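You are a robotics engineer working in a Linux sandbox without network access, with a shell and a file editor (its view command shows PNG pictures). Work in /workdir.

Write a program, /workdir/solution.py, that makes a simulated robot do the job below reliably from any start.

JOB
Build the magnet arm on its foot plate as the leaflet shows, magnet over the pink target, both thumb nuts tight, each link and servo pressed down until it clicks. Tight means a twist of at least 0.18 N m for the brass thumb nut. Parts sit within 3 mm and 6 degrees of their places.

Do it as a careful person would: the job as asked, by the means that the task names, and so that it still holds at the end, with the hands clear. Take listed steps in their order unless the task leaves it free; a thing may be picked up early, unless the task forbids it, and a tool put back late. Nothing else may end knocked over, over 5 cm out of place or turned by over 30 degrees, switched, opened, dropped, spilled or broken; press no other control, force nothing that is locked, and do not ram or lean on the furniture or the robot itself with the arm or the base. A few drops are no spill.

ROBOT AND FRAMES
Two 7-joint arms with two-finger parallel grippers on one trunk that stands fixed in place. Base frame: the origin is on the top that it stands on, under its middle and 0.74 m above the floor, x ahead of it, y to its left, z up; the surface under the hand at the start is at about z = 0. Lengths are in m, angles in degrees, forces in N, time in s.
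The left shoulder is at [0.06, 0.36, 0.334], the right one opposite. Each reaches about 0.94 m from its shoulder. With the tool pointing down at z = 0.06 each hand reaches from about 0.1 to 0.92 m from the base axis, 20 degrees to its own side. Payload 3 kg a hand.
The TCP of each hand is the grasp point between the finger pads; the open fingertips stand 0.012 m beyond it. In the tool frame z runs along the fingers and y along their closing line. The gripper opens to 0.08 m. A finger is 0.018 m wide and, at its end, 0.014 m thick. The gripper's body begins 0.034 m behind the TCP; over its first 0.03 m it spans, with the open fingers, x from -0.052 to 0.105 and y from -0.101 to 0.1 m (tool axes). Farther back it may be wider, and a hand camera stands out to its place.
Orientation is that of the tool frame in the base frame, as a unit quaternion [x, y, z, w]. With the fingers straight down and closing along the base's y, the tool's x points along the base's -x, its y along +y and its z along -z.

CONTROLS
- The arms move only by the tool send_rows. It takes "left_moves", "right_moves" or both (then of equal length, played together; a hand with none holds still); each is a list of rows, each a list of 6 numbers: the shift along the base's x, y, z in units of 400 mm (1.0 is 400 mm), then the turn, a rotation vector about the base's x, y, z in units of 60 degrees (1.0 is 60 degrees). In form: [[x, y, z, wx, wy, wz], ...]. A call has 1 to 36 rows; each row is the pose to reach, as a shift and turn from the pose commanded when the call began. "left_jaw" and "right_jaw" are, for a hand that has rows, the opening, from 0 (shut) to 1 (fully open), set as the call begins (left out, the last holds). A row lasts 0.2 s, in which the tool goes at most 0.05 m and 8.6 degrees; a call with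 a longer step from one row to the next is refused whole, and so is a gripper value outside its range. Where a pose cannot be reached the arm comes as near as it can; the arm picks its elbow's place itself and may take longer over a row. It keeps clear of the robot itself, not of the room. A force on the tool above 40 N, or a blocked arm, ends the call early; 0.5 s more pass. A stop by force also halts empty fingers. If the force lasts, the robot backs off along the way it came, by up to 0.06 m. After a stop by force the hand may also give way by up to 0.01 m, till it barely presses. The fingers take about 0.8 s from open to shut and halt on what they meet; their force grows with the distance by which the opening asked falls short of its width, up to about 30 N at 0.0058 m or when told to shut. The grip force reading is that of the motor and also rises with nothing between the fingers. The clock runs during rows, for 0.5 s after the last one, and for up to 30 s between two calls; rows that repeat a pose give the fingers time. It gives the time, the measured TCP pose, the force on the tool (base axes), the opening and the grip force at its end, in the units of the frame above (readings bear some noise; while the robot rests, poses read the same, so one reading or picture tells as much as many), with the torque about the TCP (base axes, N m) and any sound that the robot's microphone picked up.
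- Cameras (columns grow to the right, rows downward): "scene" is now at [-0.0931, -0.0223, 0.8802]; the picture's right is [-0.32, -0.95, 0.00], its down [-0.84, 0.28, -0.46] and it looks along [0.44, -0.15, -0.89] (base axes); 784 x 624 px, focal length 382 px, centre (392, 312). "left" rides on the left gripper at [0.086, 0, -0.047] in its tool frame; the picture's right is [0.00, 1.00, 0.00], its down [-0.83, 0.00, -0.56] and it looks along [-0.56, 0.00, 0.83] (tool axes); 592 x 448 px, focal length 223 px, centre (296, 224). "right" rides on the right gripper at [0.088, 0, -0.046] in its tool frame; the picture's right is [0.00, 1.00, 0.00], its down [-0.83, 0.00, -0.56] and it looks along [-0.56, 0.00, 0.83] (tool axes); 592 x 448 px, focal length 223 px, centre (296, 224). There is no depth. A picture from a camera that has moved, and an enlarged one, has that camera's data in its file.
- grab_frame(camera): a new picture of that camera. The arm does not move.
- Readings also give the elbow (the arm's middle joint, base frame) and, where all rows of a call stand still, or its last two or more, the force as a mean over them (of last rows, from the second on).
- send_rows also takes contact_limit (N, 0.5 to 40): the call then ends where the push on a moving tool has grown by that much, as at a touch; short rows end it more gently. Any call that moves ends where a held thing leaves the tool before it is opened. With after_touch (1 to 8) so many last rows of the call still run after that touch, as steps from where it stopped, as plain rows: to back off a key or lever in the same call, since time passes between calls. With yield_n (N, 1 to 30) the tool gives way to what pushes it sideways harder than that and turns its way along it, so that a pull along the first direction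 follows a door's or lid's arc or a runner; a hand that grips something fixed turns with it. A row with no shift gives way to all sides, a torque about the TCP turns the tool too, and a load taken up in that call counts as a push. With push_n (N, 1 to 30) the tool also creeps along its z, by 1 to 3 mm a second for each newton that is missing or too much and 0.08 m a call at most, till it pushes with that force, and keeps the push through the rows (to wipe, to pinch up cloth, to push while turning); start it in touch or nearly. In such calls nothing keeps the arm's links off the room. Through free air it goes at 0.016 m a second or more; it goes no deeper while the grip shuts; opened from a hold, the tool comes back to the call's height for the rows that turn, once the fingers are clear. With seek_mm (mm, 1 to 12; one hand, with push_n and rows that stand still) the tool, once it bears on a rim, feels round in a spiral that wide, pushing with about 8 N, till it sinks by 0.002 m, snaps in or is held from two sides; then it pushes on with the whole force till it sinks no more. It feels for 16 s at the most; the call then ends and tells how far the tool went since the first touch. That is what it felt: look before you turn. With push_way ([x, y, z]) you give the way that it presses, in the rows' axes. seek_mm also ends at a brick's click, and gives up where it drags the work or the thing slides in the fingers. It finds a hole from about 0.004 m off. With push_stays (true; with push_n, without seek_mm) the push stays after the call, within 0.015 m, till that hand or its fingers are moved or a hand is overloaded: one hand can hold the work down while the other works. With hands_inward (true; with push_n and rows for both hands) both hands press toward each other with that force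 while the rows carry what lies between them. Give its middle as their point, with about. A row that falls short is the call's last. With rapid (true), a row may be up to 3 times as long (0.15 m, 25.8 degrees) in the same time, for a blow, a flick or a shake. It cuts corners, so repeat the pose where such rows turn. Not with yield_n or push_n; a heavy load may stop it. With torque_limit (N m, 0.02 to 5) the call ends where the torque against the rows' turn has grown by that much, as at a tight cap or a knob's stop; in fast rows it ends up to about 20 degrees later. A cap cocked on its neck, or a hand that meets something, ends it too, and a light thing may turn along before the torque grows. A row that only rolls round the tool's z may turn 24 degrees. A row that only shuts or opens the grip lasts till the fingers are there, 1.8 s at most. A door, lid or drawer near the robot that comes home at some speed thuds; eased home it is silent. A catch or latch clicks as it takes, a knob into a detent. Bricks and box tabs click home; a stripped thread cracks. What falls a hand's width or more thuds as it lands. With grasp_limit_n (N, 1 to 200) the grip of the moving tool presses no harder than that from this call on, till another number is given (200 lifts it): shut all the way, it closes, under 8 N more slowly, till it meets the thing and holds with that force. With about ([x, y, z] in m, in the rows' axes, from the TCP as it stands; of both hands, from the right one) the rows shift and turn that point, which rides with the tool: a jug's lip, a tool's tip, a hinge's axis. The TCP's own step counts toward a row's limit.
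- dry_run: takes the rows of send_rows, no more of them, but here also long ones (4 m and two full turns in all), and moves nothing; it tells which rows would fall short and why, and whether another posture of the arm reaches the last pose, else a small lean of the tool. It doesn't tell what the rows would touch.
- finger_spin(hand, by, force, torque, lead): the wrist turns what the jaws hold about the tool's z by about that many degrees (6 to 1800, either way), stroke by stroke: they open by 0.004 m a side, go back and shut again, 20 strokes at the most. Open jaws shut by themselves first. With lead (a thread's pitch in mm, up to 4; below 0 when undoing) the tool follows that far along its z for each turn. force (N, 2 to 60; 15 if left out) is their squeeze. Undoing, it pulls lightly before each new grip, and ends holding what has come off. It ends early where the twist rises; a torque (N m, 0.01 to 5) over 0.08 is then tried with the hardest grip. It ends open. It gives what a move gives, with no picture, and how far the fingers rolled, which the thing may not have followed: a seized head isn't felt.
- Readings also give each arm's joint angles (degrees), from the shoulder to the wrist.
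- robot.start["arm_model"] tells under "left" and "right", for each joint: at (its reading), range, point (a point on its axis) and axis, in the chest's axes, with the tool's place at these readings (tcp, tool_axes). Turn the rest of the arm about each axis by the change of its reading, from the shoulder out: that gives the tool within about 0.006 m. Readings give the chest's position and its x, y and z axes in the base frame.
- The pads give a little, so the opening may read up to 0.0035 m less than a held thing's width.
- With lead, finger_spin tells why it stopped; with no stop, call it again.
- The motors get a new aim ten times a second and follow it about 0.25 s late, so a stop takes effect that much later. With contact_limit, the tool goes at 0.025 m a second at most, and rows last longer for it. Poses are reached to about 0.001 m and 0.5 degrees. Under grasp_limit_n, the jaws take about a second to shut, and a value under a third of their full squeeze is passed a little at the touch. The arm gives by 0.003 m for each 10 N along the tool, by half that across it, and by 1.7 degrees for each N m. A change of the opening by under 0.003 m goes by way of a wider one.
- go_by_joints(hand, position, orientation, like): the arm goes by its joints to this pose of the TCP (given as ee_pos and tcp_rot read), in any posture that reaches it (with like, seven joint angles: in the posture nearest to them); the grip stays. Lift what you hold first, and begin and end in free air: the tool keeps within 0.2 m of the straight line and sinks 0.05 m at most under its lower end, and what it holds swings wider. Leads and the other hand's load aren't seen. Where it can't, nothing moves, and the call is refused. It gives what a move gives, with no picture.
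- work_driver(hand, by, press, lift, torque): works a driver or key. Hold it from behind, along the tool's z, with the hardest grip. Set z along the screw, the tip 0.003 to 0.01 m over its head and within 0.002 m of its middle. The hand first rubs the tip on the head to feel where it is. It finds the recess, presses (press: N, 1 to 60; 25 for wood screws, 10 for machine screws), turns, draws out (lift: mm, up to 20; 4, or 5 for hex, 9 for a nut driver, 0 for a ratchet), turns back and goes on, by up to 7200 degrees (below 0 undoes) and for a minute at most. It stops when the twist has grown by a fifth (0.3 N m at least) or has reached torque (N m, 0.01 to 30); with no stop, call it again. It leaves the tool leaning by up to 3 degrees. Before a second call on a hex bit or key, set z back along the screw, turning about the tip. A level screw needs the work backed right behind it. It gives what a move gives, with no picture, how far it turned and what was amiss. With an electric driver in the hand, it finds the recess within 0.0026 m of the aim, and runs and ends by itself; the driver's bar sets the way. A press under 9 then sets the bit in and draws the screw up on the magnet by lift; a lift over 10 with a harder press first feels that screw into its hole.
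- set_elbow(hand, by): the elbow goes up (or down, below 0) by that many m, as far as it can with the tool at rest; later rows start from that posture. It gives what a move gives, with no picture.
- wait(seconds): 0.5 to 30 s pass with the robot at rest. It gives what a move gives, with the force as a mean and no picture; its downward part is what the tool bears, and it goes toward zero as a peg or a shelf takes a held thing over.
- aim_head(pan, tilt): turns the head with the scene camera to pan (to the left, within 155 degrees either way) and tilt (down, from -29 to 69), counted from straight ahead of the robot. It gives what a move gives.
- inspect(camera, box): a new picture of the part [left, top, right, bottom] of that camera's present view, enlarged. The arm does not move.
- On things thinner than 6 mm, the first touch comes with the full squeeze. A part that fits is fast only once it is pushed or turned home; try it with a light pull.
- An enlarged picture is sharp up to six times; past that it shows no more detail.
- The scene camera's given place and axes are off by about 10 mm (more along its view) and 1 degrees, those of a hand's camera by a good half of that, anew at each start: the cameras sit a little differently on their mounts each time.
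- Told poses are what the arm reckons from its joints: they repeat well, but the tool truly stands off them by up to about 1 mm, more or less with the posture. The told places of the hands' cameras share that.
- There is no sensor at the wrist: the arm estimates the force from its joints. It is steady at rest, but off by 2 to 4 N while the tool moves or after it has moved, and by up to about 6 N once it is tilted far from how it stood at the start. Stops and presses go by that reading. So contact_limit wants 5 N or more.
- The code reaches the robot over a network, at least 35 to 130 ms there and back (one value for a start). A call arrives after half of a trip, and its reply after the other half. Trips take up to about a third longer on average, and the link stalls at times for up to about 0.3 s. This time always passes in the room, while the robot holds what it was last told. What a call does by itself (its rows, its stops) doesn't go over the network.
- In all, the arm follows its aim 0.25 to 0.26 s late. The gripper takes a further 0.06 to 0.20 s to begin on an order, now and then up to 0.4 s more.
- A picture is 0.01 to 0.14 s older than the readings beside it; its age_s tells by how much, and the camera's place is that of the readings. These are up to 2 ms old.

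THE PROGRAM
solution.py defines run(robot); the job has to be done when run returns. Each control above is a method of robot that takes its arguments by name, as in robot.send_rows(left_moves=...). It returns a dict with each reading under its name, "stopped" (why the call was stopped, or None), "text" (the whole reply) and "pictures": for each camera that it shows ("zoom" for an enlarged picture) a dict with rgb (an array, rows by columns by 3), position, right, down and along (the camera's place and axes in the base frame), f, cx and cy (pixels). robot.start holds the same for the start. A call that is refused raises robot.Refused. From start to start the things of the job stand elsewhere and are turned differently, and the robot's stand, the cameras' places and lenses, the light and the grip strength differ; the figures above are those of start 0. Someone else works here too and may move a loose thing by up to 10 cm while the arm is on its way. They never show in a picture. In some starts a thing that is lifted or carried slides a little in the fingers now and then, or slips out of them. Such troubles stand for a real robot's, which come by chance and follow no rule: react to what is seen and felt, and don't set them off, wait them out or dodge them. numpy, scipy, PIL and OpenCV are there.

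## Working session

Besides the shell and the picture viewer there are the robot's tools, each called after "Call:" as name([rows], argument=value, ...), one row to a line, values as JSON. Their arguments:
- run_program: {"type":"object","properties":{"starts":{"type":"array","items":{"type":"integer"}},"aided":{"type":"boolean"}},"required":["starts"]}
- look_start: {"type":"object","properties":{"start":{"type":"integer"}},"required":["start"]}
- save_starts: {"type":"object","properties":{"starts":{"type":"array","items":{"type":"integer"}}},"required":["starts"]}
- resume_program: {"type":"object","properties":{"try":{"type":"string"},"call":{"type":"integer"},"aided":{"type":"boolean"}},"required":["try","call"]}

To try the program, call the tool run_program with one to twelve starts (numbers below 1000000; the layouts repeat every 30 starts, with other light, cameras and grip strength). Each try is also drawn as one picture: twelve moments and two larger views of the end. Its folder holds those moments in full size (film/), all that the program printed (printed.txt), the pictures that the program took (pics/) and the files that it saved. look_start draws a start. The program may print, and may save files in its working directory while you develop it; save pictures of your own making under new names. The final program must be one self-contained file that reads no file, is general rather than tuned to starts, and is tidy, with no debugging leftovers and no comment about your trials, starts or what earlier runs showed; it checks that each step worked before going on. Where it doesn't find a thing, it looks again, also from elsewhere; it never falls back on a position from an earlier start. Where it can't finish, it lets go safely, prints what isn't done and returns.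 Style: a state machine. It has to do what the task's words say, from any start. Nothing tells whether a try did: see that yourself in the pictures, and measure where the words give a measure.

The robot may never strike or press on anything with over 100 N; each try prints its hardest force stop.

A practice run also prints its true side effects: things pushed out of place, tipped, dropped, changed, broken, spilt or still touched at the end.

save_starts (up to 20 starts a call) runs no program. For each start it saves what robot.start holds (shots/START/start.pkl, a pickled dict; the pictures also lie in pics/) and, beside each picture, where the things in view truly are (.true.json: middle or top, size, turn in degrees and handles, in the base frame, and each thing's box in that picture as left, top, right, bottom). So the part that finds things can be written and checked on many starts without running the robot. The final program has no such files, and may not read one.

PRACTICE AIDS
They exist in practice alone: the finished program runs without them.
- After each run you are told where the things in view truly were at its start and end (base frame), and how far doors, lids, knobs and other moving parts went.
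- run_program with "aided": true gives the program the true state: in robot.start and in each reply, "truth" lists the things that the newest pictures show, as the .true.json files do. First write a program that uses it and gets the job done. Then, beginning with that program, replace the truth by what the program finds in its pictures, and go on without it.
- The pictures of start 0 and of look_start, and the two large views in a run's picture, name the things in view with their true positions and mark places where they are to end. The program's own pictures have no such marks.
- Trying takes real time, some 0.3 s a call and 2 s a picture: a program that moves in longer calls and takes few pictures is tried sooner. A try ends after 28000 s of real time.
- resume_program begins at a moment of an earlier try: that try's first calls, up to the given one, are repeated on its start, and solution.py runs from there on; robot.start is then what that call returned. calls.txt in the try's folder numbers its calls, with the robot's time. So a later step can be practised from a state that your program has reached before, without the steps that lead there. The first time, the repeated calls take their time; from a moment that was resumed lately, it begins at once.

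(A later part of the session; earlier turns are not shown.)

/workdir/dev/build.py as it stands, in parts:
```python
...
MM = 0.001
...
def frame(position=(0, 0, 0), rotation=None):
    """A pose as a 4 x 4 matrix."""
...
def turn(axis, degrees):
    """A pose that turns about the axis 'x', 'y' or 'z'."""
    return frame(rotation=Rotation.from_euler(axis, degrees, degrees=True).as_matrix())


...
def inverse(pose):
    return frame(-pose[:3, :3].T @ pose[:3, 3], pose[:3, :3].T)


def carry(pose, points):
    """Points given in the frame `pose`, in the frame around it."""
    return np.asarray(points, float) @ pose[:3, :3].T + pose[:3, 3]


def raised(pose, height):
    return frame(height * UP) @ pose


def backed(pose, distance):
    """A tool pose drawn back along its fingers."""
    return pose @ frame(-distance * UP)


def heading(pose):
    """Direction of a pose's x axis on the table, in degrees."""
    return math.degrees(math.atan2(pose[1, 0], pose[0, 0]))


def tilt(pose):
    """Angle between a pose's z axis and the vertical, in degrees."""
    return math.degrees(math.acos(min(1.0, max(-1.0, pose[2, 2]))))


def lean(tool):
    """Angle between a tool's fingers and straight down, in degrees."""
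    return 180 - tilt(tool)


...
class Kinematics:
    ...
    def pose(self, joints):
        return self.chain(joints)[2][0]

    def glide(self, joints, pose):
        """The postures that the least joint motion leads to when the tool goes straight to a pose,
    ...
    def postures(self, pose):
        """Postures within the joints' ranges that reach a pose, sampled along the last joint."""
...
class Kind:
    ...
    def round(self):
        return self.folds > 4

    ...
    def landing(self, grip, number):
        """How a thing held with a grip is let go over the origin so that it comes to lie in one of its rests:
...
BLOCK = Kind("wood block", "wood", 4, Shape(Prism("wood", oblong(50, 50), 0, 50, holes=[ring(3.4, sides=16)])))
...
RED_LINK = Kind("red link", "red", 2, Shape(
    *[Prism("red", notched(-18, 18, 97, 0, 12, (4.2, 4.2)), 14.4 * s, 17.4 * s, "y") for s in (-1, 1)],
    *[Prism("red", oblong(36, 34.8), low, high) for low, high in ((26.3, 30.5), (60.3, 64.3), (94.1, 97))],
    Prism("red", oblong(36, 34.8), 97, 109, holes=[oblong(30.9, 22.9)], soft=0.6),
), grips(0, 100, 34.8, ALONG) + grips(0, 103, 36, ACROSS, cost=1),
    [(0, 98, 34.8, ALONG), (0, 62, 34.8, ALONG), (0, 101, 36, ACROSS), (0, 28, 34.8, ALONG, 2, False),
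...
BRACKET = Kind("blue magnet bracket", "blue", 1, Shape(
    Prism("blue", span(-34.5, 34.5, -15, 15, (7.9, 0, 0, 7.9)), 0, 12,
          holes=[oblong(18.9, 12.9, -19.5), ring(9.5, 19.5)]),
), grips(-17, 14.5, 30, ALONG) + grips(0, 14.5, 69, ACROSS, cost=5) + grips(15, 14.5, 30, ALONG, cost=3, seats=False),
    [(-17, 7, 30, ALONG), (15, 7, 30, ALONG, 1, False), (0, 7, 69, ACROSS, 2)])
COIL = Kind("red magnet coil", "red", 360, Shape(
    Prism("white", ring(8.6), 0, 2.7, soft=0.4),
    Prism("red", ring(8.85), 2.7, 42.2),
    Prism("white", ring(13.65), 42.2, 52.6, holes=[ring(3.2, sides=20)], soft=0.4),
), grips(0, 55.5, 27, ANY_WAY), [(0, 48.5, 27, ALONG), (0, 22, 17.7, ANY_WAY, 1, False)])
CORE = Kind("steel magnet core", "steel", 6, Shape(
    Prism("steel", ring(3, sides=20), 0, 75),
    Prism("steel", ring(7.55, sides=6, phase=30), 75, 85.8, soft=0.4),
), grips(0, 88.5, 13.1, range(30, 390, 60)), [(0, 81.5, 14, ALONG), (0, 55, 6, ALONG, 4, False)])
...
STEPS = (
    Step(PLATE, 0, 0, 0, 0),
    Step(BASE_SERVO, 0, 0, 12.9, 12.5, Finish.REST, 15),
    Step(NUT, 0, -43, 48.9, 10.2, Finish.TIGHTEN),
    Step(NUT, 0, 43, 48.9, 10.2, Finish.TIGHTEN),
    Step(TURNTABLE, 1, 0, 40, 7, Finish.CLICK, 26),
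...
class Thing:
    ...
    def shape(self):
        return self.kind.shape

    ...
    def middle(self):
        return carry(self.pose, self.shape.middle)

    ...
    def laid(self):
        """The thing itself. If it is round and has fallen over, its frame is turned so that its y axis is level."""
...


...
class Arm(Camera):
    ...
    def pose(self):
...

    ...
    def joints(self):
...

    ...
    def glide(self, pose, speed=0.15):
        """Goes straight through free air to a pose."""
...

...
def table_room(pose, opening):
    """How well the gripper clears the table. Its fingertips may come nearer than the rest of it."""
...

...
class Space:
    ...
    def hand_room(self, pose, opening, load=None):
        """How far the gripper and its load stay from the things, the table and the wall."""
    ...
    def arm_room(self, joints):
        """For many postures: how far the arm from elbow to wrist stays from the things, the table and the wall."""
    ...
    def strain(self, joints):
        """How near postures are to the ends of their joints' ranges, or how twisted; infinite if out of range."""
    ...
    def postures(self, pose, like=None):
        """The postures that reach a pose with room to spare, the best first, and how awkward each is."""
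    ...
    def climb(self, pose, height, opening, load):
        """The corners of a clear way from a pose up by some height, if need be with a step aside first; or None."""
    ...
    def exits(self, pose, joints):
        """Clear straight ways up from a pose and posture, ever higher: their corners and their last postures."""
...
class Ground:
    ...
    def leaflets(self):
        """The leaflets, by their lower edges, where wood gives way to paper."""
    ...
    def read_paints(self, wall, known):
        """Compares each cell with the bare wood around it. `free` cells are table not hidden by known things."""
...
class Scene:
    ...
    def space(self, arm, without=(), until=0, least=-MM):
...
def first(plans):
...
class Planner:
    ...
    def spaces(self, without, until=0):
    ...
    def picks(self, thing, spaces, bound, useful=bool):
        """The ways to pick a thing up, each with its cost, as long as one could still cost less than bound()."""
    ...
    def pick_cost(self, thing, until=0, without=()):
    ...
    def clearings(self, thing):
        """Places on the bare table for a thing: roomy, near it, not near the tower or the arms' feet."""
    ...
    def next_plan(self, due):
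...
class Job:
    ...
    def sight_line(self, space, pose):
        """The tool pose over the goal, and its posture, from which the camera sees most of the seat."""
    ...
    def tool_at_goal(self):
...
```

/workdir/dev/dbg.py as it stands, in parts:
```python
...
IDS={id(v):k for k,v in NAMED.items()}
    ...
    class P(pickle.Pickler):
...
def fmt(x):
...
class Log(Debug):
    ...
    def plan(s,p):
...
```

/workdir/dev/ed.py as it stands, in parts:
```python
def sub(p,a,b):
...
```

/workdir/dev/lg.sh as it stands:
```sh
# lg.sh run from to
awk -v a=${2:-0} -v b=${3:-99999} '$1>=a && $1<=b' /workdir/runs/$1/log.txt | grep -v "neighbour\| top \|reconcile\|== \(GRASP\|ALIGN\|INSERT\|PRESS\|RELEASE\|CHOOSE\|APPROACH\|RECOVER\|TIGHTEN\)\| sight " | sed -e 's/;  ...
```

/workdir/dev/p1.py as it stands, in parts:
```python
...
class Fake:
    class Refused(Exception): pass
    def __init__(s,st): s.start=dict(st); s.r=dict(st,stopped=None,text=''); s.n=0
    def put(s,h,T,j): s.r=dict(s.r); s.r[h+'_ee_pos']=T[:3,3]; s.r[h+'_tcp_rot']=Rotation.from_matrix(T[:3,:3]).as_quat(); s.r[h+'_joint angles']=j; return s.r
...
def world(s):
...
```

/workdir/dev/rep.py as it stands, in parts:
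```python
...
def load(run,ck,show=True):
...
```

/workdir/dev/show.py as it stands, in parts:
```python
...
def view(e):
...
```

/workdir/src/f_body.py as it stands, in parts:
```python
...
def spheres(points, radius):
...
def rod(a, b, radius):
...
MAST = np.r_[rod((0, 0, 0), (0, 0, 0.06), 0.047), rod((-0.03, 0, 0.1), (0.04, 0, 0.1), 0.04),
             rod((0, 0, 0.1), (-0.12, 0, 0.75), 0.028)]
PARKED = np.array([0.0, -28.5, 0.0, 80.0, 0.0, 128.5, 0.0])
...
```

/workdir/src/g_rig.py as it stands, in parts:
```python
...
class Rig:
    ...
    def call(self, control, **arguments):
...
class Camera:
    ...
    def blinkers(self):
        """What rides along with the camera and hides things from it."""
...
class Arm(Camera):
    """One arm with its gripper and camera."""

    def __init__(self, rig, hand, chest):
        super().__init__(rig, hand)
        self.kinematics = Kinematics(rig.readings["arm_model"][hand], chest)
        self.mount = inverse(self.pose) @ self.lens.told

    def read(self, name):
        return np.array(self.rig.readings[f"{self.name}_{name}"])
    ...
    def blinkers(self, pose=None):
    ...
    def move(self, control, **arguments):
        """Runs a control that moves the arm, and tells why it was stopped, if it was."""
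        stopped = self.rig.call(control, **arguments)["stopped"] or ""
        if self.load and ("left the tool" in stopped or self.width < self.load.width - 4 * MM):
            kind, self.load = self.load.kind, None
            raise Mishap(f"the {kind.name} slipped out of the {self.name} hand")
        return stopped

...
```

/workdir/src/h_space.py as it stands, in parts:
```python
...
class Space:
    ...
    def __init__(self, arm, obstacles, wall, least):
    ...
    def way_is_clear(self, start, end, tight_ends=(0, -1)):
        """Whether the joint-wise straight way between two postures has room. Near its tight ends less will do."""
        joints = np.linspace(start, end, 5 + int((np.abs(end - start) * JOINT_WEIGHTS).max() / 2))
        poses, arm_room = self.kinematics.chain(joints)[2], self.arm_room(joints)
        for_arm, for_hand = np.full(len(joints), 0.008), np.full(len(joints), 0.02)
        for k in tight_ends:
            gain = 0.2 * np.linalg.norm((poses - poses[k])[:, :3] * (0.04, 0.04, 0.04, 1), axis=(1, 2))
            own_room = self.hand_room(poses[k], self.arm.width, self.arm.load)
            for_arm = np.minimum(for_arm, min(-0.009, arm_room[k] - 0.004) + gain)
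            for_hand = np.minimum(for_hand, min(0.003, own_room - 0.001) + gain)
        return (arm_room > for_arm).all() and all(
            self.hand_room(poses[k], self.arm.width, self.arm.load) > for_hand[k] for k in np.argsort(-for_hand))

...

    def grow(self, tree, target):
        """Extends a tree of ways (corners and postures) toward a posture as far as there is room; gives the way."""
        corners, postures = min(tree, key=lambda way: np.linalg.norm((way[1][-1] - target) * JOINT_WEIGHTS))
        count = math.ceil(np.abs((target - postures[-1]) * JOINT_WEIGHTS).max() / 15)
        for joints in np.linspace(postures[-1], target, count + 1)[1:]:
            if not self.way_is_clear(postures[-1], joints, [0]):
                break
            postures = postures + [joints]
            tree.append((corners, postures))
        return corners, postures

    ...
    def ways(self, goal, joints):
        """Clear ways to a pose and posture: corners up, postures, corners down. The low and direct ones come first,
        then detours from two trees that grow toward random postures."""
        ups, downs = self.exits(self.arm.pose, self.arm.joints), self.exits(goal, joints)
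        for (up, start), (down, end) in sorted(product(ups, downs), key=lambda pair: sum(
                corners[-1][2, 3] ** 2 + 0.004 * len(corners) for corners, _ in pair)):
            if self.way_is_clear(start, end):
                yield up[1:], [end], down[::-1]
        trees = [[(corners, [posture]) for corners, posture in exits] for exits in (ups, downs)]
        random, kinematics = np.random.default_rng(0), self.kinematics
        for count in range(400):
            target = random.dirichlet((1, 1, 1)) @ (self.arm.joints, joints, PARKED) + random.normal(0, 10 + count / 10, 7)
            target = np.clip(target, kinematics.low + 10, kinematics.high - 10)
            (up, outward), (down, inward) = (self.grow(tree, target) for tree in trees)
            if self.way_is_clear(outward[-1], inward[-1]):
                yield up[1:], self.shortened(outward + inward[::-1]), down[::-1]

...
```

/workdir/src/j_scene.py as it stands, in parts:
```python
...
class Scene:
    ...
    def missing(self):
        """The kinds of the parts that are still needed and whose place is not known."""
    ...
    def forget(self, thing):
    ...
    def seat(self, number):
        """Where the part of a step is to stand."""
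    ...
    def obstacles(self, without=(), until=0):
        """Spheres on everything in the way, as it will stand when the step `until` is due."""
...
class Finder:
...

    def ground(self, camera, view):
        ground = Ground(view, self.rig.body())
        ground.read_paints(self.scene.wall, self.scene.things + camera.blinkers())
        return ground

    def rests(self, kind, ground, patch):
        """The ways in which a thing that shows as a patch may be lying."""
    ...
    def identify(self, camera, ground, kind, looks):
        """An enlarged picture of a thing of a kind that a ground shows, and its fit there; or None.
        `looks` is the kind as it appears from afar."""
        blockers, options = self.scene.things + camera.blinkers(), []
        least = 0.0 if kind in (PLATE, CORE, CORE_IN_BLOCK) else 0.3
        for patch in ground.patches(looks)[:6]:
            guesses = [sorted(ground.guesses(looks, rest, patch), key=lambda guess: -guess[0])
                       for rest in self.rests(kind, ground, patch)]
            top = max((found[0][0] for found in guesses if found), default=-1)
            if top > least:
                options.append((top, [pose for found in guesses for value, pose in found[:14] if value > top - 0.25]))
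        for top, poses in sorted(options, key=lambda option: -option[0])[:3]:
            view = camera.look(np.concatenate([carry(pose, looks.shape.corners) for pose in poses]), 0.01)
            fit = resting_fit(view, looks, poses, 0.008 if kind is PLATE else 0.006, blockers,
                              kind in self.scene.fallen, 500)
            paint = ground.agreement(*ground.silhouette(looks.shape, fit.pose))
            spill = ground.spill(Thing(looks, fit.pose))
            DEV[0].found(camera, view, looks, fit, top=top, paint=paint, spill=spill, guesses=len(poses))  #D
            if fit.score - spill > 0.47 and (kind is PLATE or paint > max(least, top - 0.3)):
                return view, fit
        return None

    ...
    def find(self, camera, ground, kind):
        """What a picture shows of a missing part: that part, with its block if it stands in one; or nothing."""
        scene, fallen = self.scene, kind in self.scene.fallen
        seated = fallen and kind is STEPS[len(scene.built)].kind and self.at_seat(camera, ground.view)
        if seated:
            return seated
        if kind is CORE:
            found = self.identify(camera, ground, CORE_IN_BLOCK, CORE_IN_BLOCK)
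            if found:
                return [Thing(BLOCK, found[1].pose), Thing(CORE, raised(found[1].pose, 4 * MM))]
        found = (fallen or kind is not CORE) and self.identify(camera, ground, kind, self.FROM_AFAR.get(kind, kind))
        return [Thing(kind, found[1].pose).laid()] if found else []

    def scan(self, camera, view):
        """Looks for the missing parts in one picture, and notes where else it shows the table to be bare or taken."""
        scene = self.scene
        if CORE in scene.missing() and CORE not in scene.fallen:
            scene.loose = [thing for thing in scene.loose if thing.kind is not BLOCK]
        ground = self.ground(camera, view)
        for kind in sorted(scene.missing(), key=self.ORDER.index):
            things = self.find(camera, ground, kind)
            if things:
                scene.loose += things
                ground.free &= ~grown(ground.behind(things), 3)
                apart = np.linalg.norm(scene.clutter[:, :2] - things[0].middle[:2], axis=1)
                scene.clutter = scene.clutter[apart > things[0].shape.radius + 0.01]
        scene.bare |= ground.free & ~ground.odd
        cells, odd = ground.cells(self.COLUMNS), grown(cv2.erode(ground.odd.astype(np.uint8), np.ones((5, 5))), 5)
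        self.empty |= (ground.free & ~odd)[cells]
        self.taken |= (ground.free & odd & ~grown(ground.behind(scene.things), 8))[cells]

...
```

View /workdir/runs/025_start40/film.png

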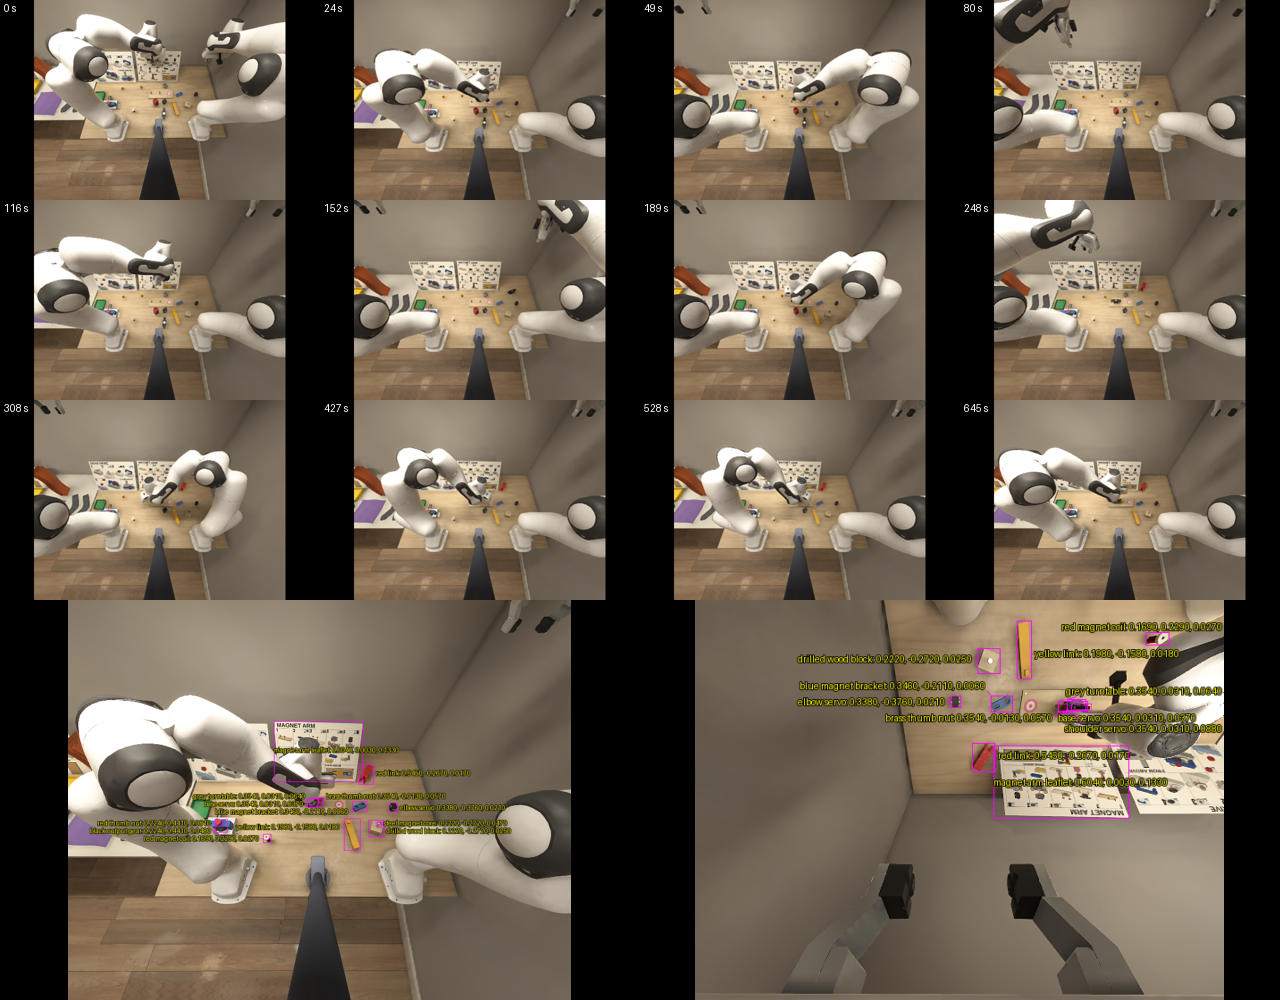

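```bash
cd /workdir; sh dev/lg.sh 025_start46 530 585 200; grep " top " runs/025_start46/log.txt | awk '$1>495' | cut -c1-200; grep -i "refus" runs/025_start41/calls.txt | head -5 | cut -c1-400; cd dev; export OMP_NUM_THREADS=1 OPENBLAS_NUM_THREADS=1; cat > /tmp/t.py <<'EOF'
from rep import *
j=load('025_start41','322_CHOOSE',False); R=j.rig.robot
print(R.rec[320][3]['text'][:900])
for n in (328,329,334,339,350): print(n,R.rec[n][2]['position'],np.round(R.rec[n][2]['like']))
j=load('025_start40','438_CHOOSE',False); P=j.planner; sc=j.scene
th=[t for t in sc.loose if t.kind is RED_LINK][0]
t=time.time(); print('pick',P.pick_cost(th),time.time()-t,[ (l.pose[:2,3],heading(l.pose)) for l in sc.leaflets],sc.wall)
sp=P.spaces([th])
print([(s.arm.name,IDS[id(g)],round(c),[bool(th.kind.landing(g,k)) for k in range(3)]) for s,g,c in islice(P.picks(th,sp,lambda:999),30)])
near=sc.clutter[np.linalg.norm(sc.clutter[:,:2]-th.middle[:2],axis=1)<.2]; print(len(near),near[:20])
print(P.clearings(th))
EOF
python -B - < /tmp/t.py
```

```text
530 742s fit right steel core 0.17 n292 x3.0 tilt 1.7 err [196.,129.9,225.9] yaw 22.8 seat 1
542 754s PLAN steel core left grip 12 lean -15>-15 tilt 0>0>0 cost 13.6 from [0.155,-0.237] to [0.354,-0.107,0.179]
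550 773s fit left steel core 0.65 n223 x4.8 tilt 0.8 err [0.3,3.1,1.7] yaw 0.2
550 773s PLAN steel core left grip 17 lean -14>-15 tilt 1>0>0 cost 15.3 from [0.156,-0.233] to [0.354,-0.107,0.179]
554 778s fit left steel core 0.65 n201 x4.8 tilt 1.0 err [0.9,2.7,1.6] yaw 0.7
557 780s fit left steel core 0.67 n207 x5.2 tilt 0.7 err [1.1,2.8,1.8] yaw 0.6
559 784s down off [0.148,-0.097,-0.354] 0.4deg F [-1.6,1.8,2.3] T [-0.23,-0.27,-0.14] w 24.1
560 784s shut off [0.148,0.003,-0.354] 0.2deg F [-1.6,1.8,2.1] T [-0.22,-0.25,-0.15] w 12.0 0.0131
565 792s fit left steel core 0.84 n283 x3.4 tilt 1.2 err [-0.9,2.4,1.7] yaw 0.2 truetilt 1 moved [-3.4,-0.6,1.3,-19.5,-9.5,5.2]
565 792s fit left red coil 0.75 n274 x2.3 tilt 0.5 err [-1.,2.1,0.4] yaw 7.1 moved [-2.7,-0.9,0.8,6.6,-6.7,0.]
569 796s fit left steel core 0.83 n282 x4.8 tilt 0.1 err [-0.9,1.7,1.6] yaw 0.6 truetilt 1 moved [0.6,0.5,-0.3,-0.4,-2.8,-3.5]
573 799s over off [-0.1,0.2,78.2] rot [-0.093,0.014,0.065] F [0.5,0.7,-0.6] T [-0.22,0.05,-0.19] w 12.0
574 801s mouth off [0.9,0.1,68.8] rot [-0.093,0.014,0.065] F [0.1,1.3,-0.4] T [-0.31,0.13,-0.23] w 12.0
575 805s send_rows {contact_limit: 6} row 18 (left hand): TOUCH
575 805s slide off [0.2,-0.4,1.1] rot [-0.093,0.014,0.065] F [-2.2,-2.2,2.7] T [-0.19,-0.19,-0.07] w 12.0
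578 808s fit left steel core 0.72 n158 x5.4 tilt 0.8 err [-1.2,1.9,1.1] yaw 0.0 moved [1.1,-1.,0.8,11.2,9.,33.3]
578 808s == INSPECT 
581 814s fit scene yellow link 0.87 n1107 x2.6 tilt 0.1 err [-0.1,-0.1,2.] yaw -0.2 moved [0.4,-0.1,2.6,0.7,1.1,-4.]
581 814s fit scene blue bracket 0.72 n539 x2.6 tilt 0.2 err [0.944,-0.14,0.089] yaw -1.0 moved [0.9,0.9,0.6,-1.9,-3.9,-18.5]
501 704s  fit left steel magnet core score 0.15 n305 px/mm 3.9 at [0.117,-0.246,0.024] 16.5 tilt 1.4 err [-37.7,-9.4,-0.7] yaw -8.5 top 0.267 paint 0.0988 spill 0.0381 guesses 12
502 704s  fit left steel magnet core score 0.05 n415 px/mm 3.8 at [0.08,-0.003,0.025] 45.2 tilt 0.1 err [-74.9,233.8,0.3] yaw 20.2 top 0.0767 paint -0.0278 spill 0 guesses 12
503 704s  fit left steel magnet core score 0.19 n393 px/mm 3.5 at [0.085,-0.279,0.005] 141.3 tilt 87.1 err [-69.9,-42.4,-41.5] yaw 14.3 top 0.256 paint -0.0144 spill 0.0061 guesses 16
504 704s  fit left steel magnet core score 0.18 n394 px/mm 4.1 at [0.013,0.051,0.005] 141.6 tilt 87.3 err [-142.3,288.3,-41.9] yaw 14.6 top 0.102 paint 0.018 spill 0 guesses 15
508 716s  fit scene steel magnet core score 0.09 n408 px/mm 2.5 at [0.055,-0.251,0.025] 18.7 tilt 0.4  top 0.378 paint 0.115 spill 0 guesses 12
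509 716s  fit scene steel magnet core score 0.40 n383 px/mm 2.5 at [0.03,-0.271,0.005] 10.8 tilt 87.3 err [-124.7,-34.3,-42.] yaw 3.8 top 0.238 paint -0.0833 spill 0.0458 guesses 15
511 716s  fit scene steel magnet core score 0.08 n408 px/mm 2.5 at [0.055,-0.25,0.025] 18.9 tilt 0.2  top 0.404 paint 0.153 spill 0 guesses 12
512 716s  fit scene steel magnet core score 0.13 n409 px/mm 2.5 at [0.026,-0.499,0.025] 47.6 tilt 0.4  top 0.0798 paint 0.022 spill 0 guesses 12
513 716s  fit scene steel magnet core score 0.39 n383 px/mm 2.5 at [0.03,-0.271,0.005] 10.8 tilt 87.3 err [-124.7,-34.3,-42.1] yaw 3.8 top 0.255 paint -0.0909 spill 0.0797 guesses 13
515 716s  fit scene steel magnet core score 0.09 n415 px/mm 2.2 at [0.201,0.35,0.025] 1.7 tilt 0.5  top 0.693 paint 0.499 spill 0.0727 guesses 12
516 716s  fit scene steel magnet core score 0.10 n407 px/mm 2.5 at [0.05,0.253,0.025] 82.1 tilt 0.5  top 0.334 paint 0.235 spill 0 guesses 12
517 716s  fit scene steel magnet core score 0.20 n393 px/mm 2.2 at [0.227,0.387,0.043] -150.0 tilt 178.6 err [71.7,624.4,-3.9] yaw 23.0 top 0.776 paint 0.667 spill 0.489 guesses 12
518 716s  fit scene steel magnet core score 0.26 n393 px/mm 2.5 at [0.071,0.267,0.043] -149.8 tilt 179.7 err [-84.1,504.,-4.] yaw 23.2 top 0.163 paint -0.595 spill 0.0775 guesses 7
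520 716s  fit scene steel magnet core score 0.14 n408 px/mm 1.6 at [0.443,0.615,0.025] -0.3 tilt 0.5  top 0.725 paint 0.446 spill 0.355 guesses 12
521 716s  fit scene steel magnet core score 0.10 n408 px/mm 2.2 at [0.233,0.381,0.025] -14.5 tilt 0.1  top 0.694 paint 0.413 spill 0.109 guesses 12
522 716s  fit scene steel magnet core score 0.09 n406 px/mm 2.5 at [0.051,0.253,0.025] -7.3 tilt 0.3  top 0.359 paint 0.254 spill 0 guesses 12
523 716s  fit scene steel magnet core score 0.71 n224 px/mm 1.9 at [0.504,0.564,0.] -166.7 tilt 100.2 err [349.,801.1,-46.8] yaw 6.3 top 1 paint 0.676 spill 0 guesses 20
524 716s  fit scene steel magnet core score 0.32 n374 px/mm 2.1 at [0.286,0.453,0.005] -88.1 tilt 86.9 err [130.9,689.9,-42.] yaw 24.9 top 0.999 paint -0.0632 spill 0.537 guesses 20
525 716s  fit scene steel magnet core score 0.27 n394 px/mm 2.5 at [0.069,0.273,0.043] -118.1 tilt 177.6 err [-86.5,509.6,-4.] yaw -5.1 top 0.148 paint 0.0702 spill 0.049 guesses 12
531 742s  fit right steel magnet core score 0.06 n416 px/mm 3.5 at [0.281,0.317,0.025] 16.0 tilt 0.6  top 0.652 paint 0.391 spill 0.0598 guesses 12
532 742s  fit right steel magnet core score 0.11 n417 px/mm 3.4 at [0.235,0.352,0.025] 2.3 tilt 0.3  top 0.636 paint 0.177 spill 0.107 guesses 12
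533 742s  fit right steel magnet core score 0.12 n421 px/mm 2.4 at [0.062,0.042,0.025] 21.8 tilt 0.3  top 0.237 paint 0.114 spill 0 guesses 12
534 742s  fit right steel magnet core score 0.38 n336 px/mm 3.3 at [0.214,0.427,0.005] -4.6 tilt 87.7 err [59.4,664.3,-42.4] yaw -11.6 top 0.883 paint 0.859 spill 0.269 guesses 7
535 742s  fit right steel magnet core score 0.24 n297 px/mm 2.4 at [-0.004,0.048,0.043] -131.0 tilt 178.5 err [-158.5,284.8,-3.6] yaw -18.0 top 0.423 paint 0.381 spill 0 guesses 9
536 742s  fit right steel magnet core score 0.12 n372 px/mm 3.6 at [0.238,0.365,0.043] -138.0 tilt 179.7 err [82.8,602.,-4.2] yaw -25.0 top 0.308 paint 0.019 spill 0.412 guesses 15
540 754s  fit right steel magnet core score 0.11 n341 px/mm 2.4 at [0.151,-0.286,0.025] 34.5 tilt 0.5  top 0.434 paint 0.266 spill 0.0099 guesses 12
541 754s  fit right steel magnet core score 0.11 n346 px/mm 2.4 at [0.148,-0.426,0.025] 12.3 tilt 0.4  top 0.336 paint 0.216 spill 0 guesses 12
542 754s  fit right steel magnet core score 0.75 n267 px/mm 2.5 at [0.155,-0.237,0.024] 25.1 tilt 0.2  top 0.272 paint 0.199 spill 0 guesses 12
left hand would fall short: row 2, 3, 4 (row 2: the arm would meet the robot's body; short by 0.012 m and 0.0 degrees; another posture of the arm reaches the last pose)
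328 [-0.18207950313174956, -0.02927446796886718, 0.896429773609676] [ 13. -44.  73.  55. -41.  96.   6.]
329 [-0.1464322573679978, -0.053175210098135195, 0.8794994888115975] [ -1. -40.  87.  46. -49. 107.   3.]
334 [-0.1464322573679978, -0.053175210098135195, 0.8794994888115975] [ -1. -40.  87.  46. -49. 107.   3.]
339 [-0.011414931754360202, 0.012003853944094811, 1.0099817716724546] [ 13. -35.  53.  52. -31.  85.   1.]
350 [-0.09962859697455839, -0.14106673628355193, 0.8284065576798337] [-11. -33.  96.  42. -28. 103.  -8.]
pick inf 0.31473350524902344 [(array([0.51, 0.01]), -92.0), (array([0.5 , 0.46]), -89.99999999999999)] -0.5819999999999996
[]
0 []
[array([ 0.54, -0.37,  0.  ]), array([ 0.58, -0.41,  0.  ]), array([ 0.5 , -0.41,  0.  ]), array([ 0.6 , -0.35,  0.  ]), array([ 0.48, -0.35,  0.  ]), array([ 0.62, -0.45,  0.  ]), array([0.34, 0.25, 0.  ]), array([ 0.54, -0.45,  0.  ]), array([ 0.46, -0.45,  0.  ]), array([ 0.64, -0.39,  0.  ]), array([0.18, 0.09, 0.  ]), array([0.36, 0.31, 0.  ])]
```

```bash
cd /workdir/dev; export OMP_NUM_THREADS=1 OPENBLAS_NUM_THREADS=1; cat > /tmp/t.py <<'EOF'
from rep import *
j=load('025_start40','438_CHOOSE',False); P=j.planner; sc=j.scene
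th=[t for t in sc.loose if t.kind is RED_LINK][0]
sp=P.spaces([th]); s=sp[1]; print(th.pose)
out=[]
for g in th.grips:
    p=th.pose@g.pose
    if lean(p)<62 and table_room(p,g.opening)>0:
        out.append((round(s.hand_room(p,g.opening)*1000),round(lean(p)),round(heading(p)),tuple(np.round(p[:3,3],3)),len(s.postures(p)[0]),round(s.hand_room(backed(p,.05),g.opening)*1000)))
for o in sorted(out)[::-1][:10]: print(o)
L=sc.leaflets[0]; print(L.corners)
j=load('025_start41','367_ALIGN',False); a=j.plan.arm; s=j.scene.space(a)
print(a.pose[:3,3],a.joints,s.arm_room(a.joints[None]),s.hand_room(a.pose,a.width,a.load),s.strain(a.joints[None]),a.kinematics.low,a.kinematics.high)
E=s.exits(a.pose,a.joints); print(len(E),[ (c[-1][:3,3]) for c,_ in E])
for h in (.04,.08,.12):
    cc=s.climb(a.pose,h,a.width,a.load); print(h,cc and [c[:3,3] for c in cc])
    if cc: top,arr=s.kinematics.glide(a.joints,cc[-1]); print('     next',top,arr,s.arm_room(top),s.strain(top))
EOF
python -B - < /tmp/t.py
```

```text
[[-0.49  0.    0.87  0.5 ]
 [-0.87 -0.   -0.49 -0.24]
 [-0.   -1.    0.    0.02]
 [ 0.    0.    0.    1.  ]]
(0, 60, -29, (np.float64(0.517), np.float64(-0.252), np.float64(0.025)), 0, 8)
(-5, 60, 151, (np.float64(0.59), np.float64(-0.292), np.float64(0.026)), 26, 19)
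(-5, 45, 151, (np.float64(0.593), np.float64(-0.294), np.float64(0.021)), 29, 8)
(-5, 45, 151, (np.float64(0.59), np.float64(-0.293), np.float64(0.024)), 29, 7)
(-6, 45, 151, (np.float64(0.588), np.float64(-0.291), np.float64(0.027)), 29, 5)
(-7, 45, 151, (np.float64(0.588), np.float64(-0.291), np.float64(0.021)), 29, 5)
(-11, 30, 151, (np.float64(0.592), np.float64(-0.293), np.float64(0.023)), 10, -2)
(-11, 30, 151, (np.float64(0.589), np.float64(-0.292), np.float64(0.025)), 9, -5)
(-11, 30, -29, (np.float64(0.592), np.float64(-0.293), np.float64(0.023)), 10, -2)
(-11, 30, -29, (np.float64(0.589), np.float64(-0.292), np.float64(0.025)), 9, -5)
[[ 0.52  0.22  0.  ]
 [ 0.71  0.21  0.  ]
 [ 0.65  0.21  0.26]
 [ 0.5  -0.2   0.  ]
 [ 0.7  -0.21  0.  ]
 [ 0.64 -0.21  0.26]]
[0.03 0.14 0.07] [-21.1 -14.9 148.3 160.6 145.4 -11.4 -45.6] [-0.] 0.00435270169517403 [16.02] [-164.  -99. -164.    6. -164.  -33. -209.] [164.  99. 164. 174. 164. 179. 119.]
1 [array([0.03, 0.14, 0.07])]
0.04 [array([0.03, 0.14, 0.11])]
     next [[-20.69  -4.34 146.34 161.89 143.62 -20.42 -47.14]] [ True] [-0.01] [15.7]
0.08 [array([0.03, 0.14, 0.15])]
     next [[-20.79   5.9  145.54 162.13 142.69 -30.13 -49.01]] [ True] [-0.02] [22.5]
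0.12 [array([0.03, 0.14, 0.19])]
     next [[-20.93  15.06 145.58 161.3  142.71 -39.75 -51.13]] [ True] [-0.02] [inf]
```

View /workdir/runs/025_start41/film.png

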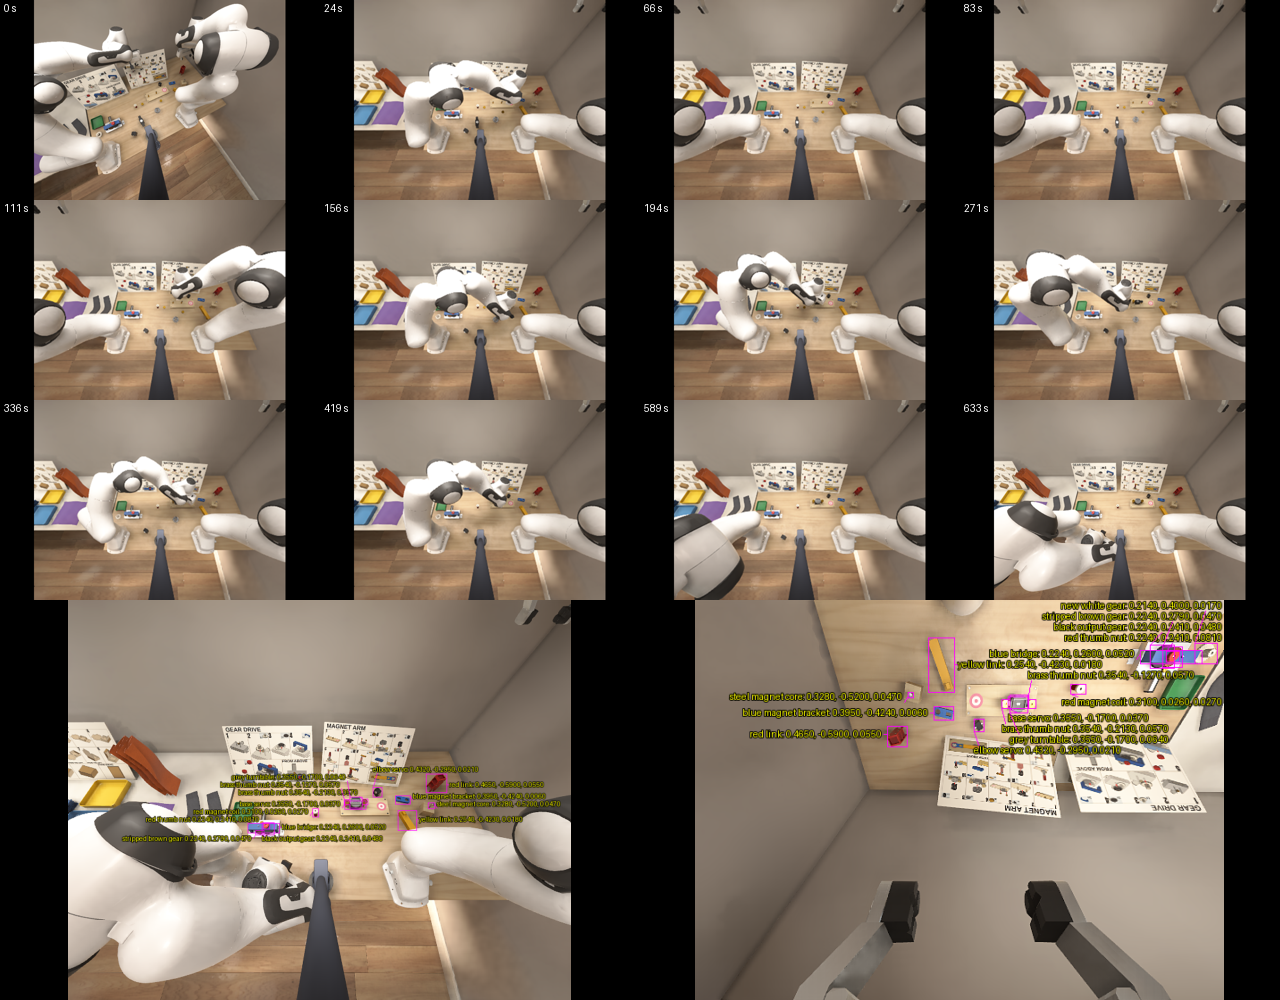

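```bash
cd /workdir/dev; cat > /tmp/e.py <<'EOF'
from ed import *
sub('f_body.py','''rod((0, 0, 0.1), (-0.12, 0, 0.75), 0.028)]''','''rod((0, 0, 0.1), (-0.12, 0, 0.75), 0.028), [(-0.13, 0, 0.86, 0.13)]]''')
sub('g_rig.py','''        self.mount = inverse(self.pose) @ self.lens.told
''','''        self.mount = inverse(self.pose) @ self.lens.told
        self.trail = []
''')
sub('g_rig.py','''        stopped = self.rig.call(control, **arguments)["stopped"] or ""
''','''        if not self.trail or np.abs(self.joints - self.trail[0]).max() > 3:
            self.trail = [self.joints] + self.trail[:15]
        stopped = self.rig.call(control, **arguments)["stopped"] or ""
''')
sub('g_rig.py','"""One arm with its gripper and camera."""','"""One arm with its gripper and camera. `trail` holds the postures that it came by, the latest first."""')
sub('h_space.py','''    def grow(self, tree, target):
        """Extends a tree of ways (corners and postures) toward a posture as far as there is room; gives the way."""
''','''    def grow(self, tree, target, tight_ends=(0,)):
        """Extends a tree of ways (corners and postures) toward a posture as far as there is room; gives the way."""
''')
sub('h_space.py','''            if not self.way_is_clear(postures[-1], joints, [0]):
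''','''            x, _, z = self.kinematics.pose(joints)[:3, 3]
            if (z > 0.3 and x < 0.1) or not self.way_is_clear(postures[-1], joints, tight_ends):
''')
sub('h_space.py','''        for count in range(400):
''','''        for posture in self.arm.trail:
            if self.hand_room(kinematics.pose(posture), self.arm.width, self.arm.load) > 0.003:
                self.grow(trees[0], posture, (0, -1))
        for count in range(400):
''')
sub('h_space.py','''        then detours from two trees that grow toward random postures."""''','''        then detours from two trees that grow back along the arm's trail and toward random postures."""''')
sub('h_space.py','''            for_arm = np.minimum(for_arm, min(-0.009, arm_room[k] - 0.004) + gain)
            for_hand = np.minimum(for_hand, min(0.003, own_room - 0.001) + gain)
''','''            for_arm = np.minimum(for_arm, min(-0.009, arm_room[0] - 0.004) + gain)
            for_hand = np.minimum(for_hand, min(0.003, first_room - 0.001) + gain)
''')
sub('h_space.py','''            own_room = self.hand_room(poses[k], self.arm.width, self.arm.load)
''','')
sub('h_space.py','''        for k in tight_ends:
''','''        first_room = self.hand_room(poses[0], self.arm.width, self.arm.load)
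        for k in tight_ends:
''')
sub('h_space.py','''            for_arm = np.minimum(for_arm, min(-0.009, arm_room[0] - 0.004) + gain)
            for_hand = np.minimum(for_hand, min(0.003, first_room - 0.001) + gain)
''','''            for_arm = np.minimum(for_arm, min(-0.009, arm_room[k] - 0.004 if k == 0 else 0) + gain)
            for_hand = np.minimum(for_hand, min(0.003, self.hand_room(poses[k], self.arm.width, self.arm.load) - MM) + gain)
''')
sub('h_space.py','''        first_room = self.hand_room(poses[0], self.arm.width, self.arm.load)
''','')
sub('j_scene.py','''        if CORE in scene.missing() and CORE not in scene.fallen:
            scene.loose = [thing for thing in scene.loose if thing.kind is not BLOCK]
        ground = self.ground(camera, view)
''','''        ground = self.ground(camera, view)
''')
sub('j_scene.py','''        ground.read_paints(self.scene.wall, self.scene.things + camera.blinkers())
        return ground
''','''        ground.read_paints(self.scene.wall, self.known(camera))
        return ground
''')
sub('j_scene.py','''    def ground(self, camera, view):''','''    def known(self, camera):
        """What is known to be in a camera's view. While the core is missing, its block is looked at afresh."""
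        unsure = BLOCK if CORE in self.scene.missing() else None
        return [thing for thing in self.scene.things if thing.kind is not unsure] + camera.blinkers()

    def ground(self, camera, view):''')
sub('j_scene.py','blockers, options = self.scene.things + camera.blinkers(), []','blockers, options = self.known(camera), []')
sub('j_scene.py','''            if found:
                return [Thing(BLOCK''','''            if found:
                scene.loose = [thing for thing in scene.loose if thing.kind is not BLOCK]
                return [Thing(BLOCK''')
sub('j_scene.py','''                scene.loose += things
''','''                scene.loose = scene.loose + things
''')
EOF
export OMP_NUM_THREADS=1 OPENBLAS_NUM_THREADS=1; python -B - < /tmp/e.py; sh mk.sh; cat > /tmp/t.py <<'EOF'
from rep import *
j=load('025_start41','367_ALIGN',False); a=j.plan.arm; s=j.scene.space(a); R=j.rig.robot
a.trail=[np.array(R.rec[n][3]['left_joint angles']) for n in range(366,349,-1) if R.rec[n][3] and 'clock' in R.rec[n][3]]
g=j.sight_line(s,j.tool_at_goal()); t=time.time(); w=next(s.ways(*g),None); print(time.time()-t); print(w and [(q,s.kinematics.pose(q)[:3,3]) for q in w[1]])
EOF
python -B - < /tmp/t.py
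cat > mc.py <<'EOF'
from p1 import *
import copy
def sample(seed):
    r=np.random.default_rng(seed); s=seed%20; j,R=world(s); sc=j.scene
    for _ in range(200):
        n=int(r.integers(1,12)); due=[t for t in sc.loose if t.kind is STEPS[n].kind]
        if due: break
    for m in range(1,n):
        d=[t for t in sc.loose if t.kind is STEPS[m].kind]
        if d: sc.forget(d[0])
        sc.built.append(Thing(STEPS[m].kind,sc.seat(m)))
    due=[t for t in sc.loose if t.kind is STEPS[n].kind]
    if not due: return None
    th=due[0]; k=th.kind; sc.forget(th); obs=np.r_[sc.obstacles(),MAST,j.rig.feet]; drop=seed%2==0 or k is CORE
    tree=cKDTree(obs[:,:3])
    for _ in range(300):
        if drop:
            p=th.middle+(sc.seat(n)[:3,3]-th.middle)*r.uniform(0,1)+r.normal(0,.05,3)
            up=r.uniform()<{CORE:0,COIL:.15,RED_LINK:.3}.get(k,.6); rest=k.rests[0] if up or k is CORE else k.rests[int(r.integers(1,len(k.rests)))]
            if k is COIL and not up: rest=k.rests[1]
            if k is BRACKET and tilt(rest)>170: rest=k.rests[0]
            pose=frame(p*(1,1,0))@turn('z',r.uniform(0,360))@frame(-carry(rest,k.shape.middle)*(1,1,0))@rest
        else:
            pose=frame(turn('z',r.uniform(0,360))[:3,0]*r.uniform(.03,.1))@th.pose
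        for floor in (0,.0121):
            P=raised(pose,floor); pts=carry(P,k.shape.cloud); loc=carry(inverse(sc.built[0].pose),carry(P,k.centre))
            on=abs(loc[1])<.045 and -.067<loc[0]<.167
            d,i=tree.query(pts); ok=(d-obs[i,3]>(-.0025 if floor else 0 if drop else .008)).all() and on==bool(floor) and (drop or not floor) and pts[:,0].min()>-.03 and pts[:,1].min()>sc.wall
            if ok: break
        if ok: break
    else: return None
    th=Thing(k,P).laid(); sc.loose.append(th)
    for o in due[1:]: sc.forget(o); sc.clutter=np.r_[sc.clutter,spheres(carry(o.pose,o.shape.cloud),.002)]
    return j,th,drop
def trial(seed):
    x=sample(seed)
    if not x: return None
    j,th,drop=x; sc=j.scene; k=th.kind; t0=time.process_time(); out=[]; head=f"{seed} {'drop' if drop else 'move'} {k.name} tilt {tilt(th.pose):.0f} at {fmt(th.middle)} ty {sc.built[0].pose[1,3]:.2f}"
    j.planner.rescue=lambda:None
    for _ in range(6):
        try: p=j.planner.next_plan([t for t in sc.loose if t.kind is k])
        except Trouble as e: return False,head+' '+' '.join(out)+f' NOPLAN pick {j.planner.pick_cost([t for t in sc.loose if t.kind is k][0]):.0f} {time.process_time()-t0:.0f}s'
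        out.append(f"{'' if p.step else 'MOVE'}{p.thing.kind.name[:4]}:{p.cost:.0f}")
        if p.step: return True,head+' '+' '.join(out)+f' {time.process_time()-t0:.0f}s'
        sc.forget(p.thing); sc.loose.append(Thing(p.thing.kind,p.settled).laid())
    return False,head+' '+' '.join(out)+' LOOP'
if __name__=='__main__':
    seeds=range(int(sys.argv[1]),int(sys.argv[2])) if len(sys.argv)==3 else [int(a) for a in sys.argv[1:]]
    with Pool(2) as p:
        res=[]
        for r in p.imap_unordered(trial,seeds):
            if r:
                res.append(r)
                if not r[0] or len(seeds)<30: print(r[1],flush=True)
    pickle.dump(res,open('/tmp/mc.pkl','wb'))
    for w in ('drop','move'): print(w,sum(r[0] for r in res if w in r[1]),'of',sum(1 for r in res if w in r[1]))
EOF
sed -i 's/for n,s in enumerate(STARTS)/&/' p1.py; python - <<'EOF'
s=open('/workdir/dev/p1.py').read()
s=s.replace("def __init__(s,st): s.start=dict(st);","def __init__(s,st): s.det=0; s.start=dict(st);")
open('/workdir/dev/p1.py','w').write(s)
EOF
time timeout 560 python -B mc.py 0 200
```

```text
5.262319326400757
Nonemultiprocessing.pool.RemoteTraceback: 
"""
Traceback (most recent call last):
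  File "/workdir/dev/mc.py", line 38, in trial
    j,th,drop=x; sc=j.scene; k=th.kind; t0=time.process_time(); out=[]; head=f"{seed} {'drop' if drop else 'move'} {k.name} tilt {tilt(th.pose):.0f} at {fmt(th.middle)} ty {sc.built[0].pose[1,3]:.2f}"
                                                                                                                                                         ^^^
NameError: name 'fmt' is not defined. Did you mean: 'Fit'?
"""

The above exception was the direct cause of the following exception:

Traceback (most recent call last):
  File "/workdir/dev/mc.py", line 51, in <module>
    for r in p.imap_unordered(trial,seeds):
             ~~~~~~~~~~~~~~~~^^^^^^^^^^^^^
NameError: name 'fmt' is not defined

real	0m1.192s
user	0m1.213s
sys	0m0.135s
```

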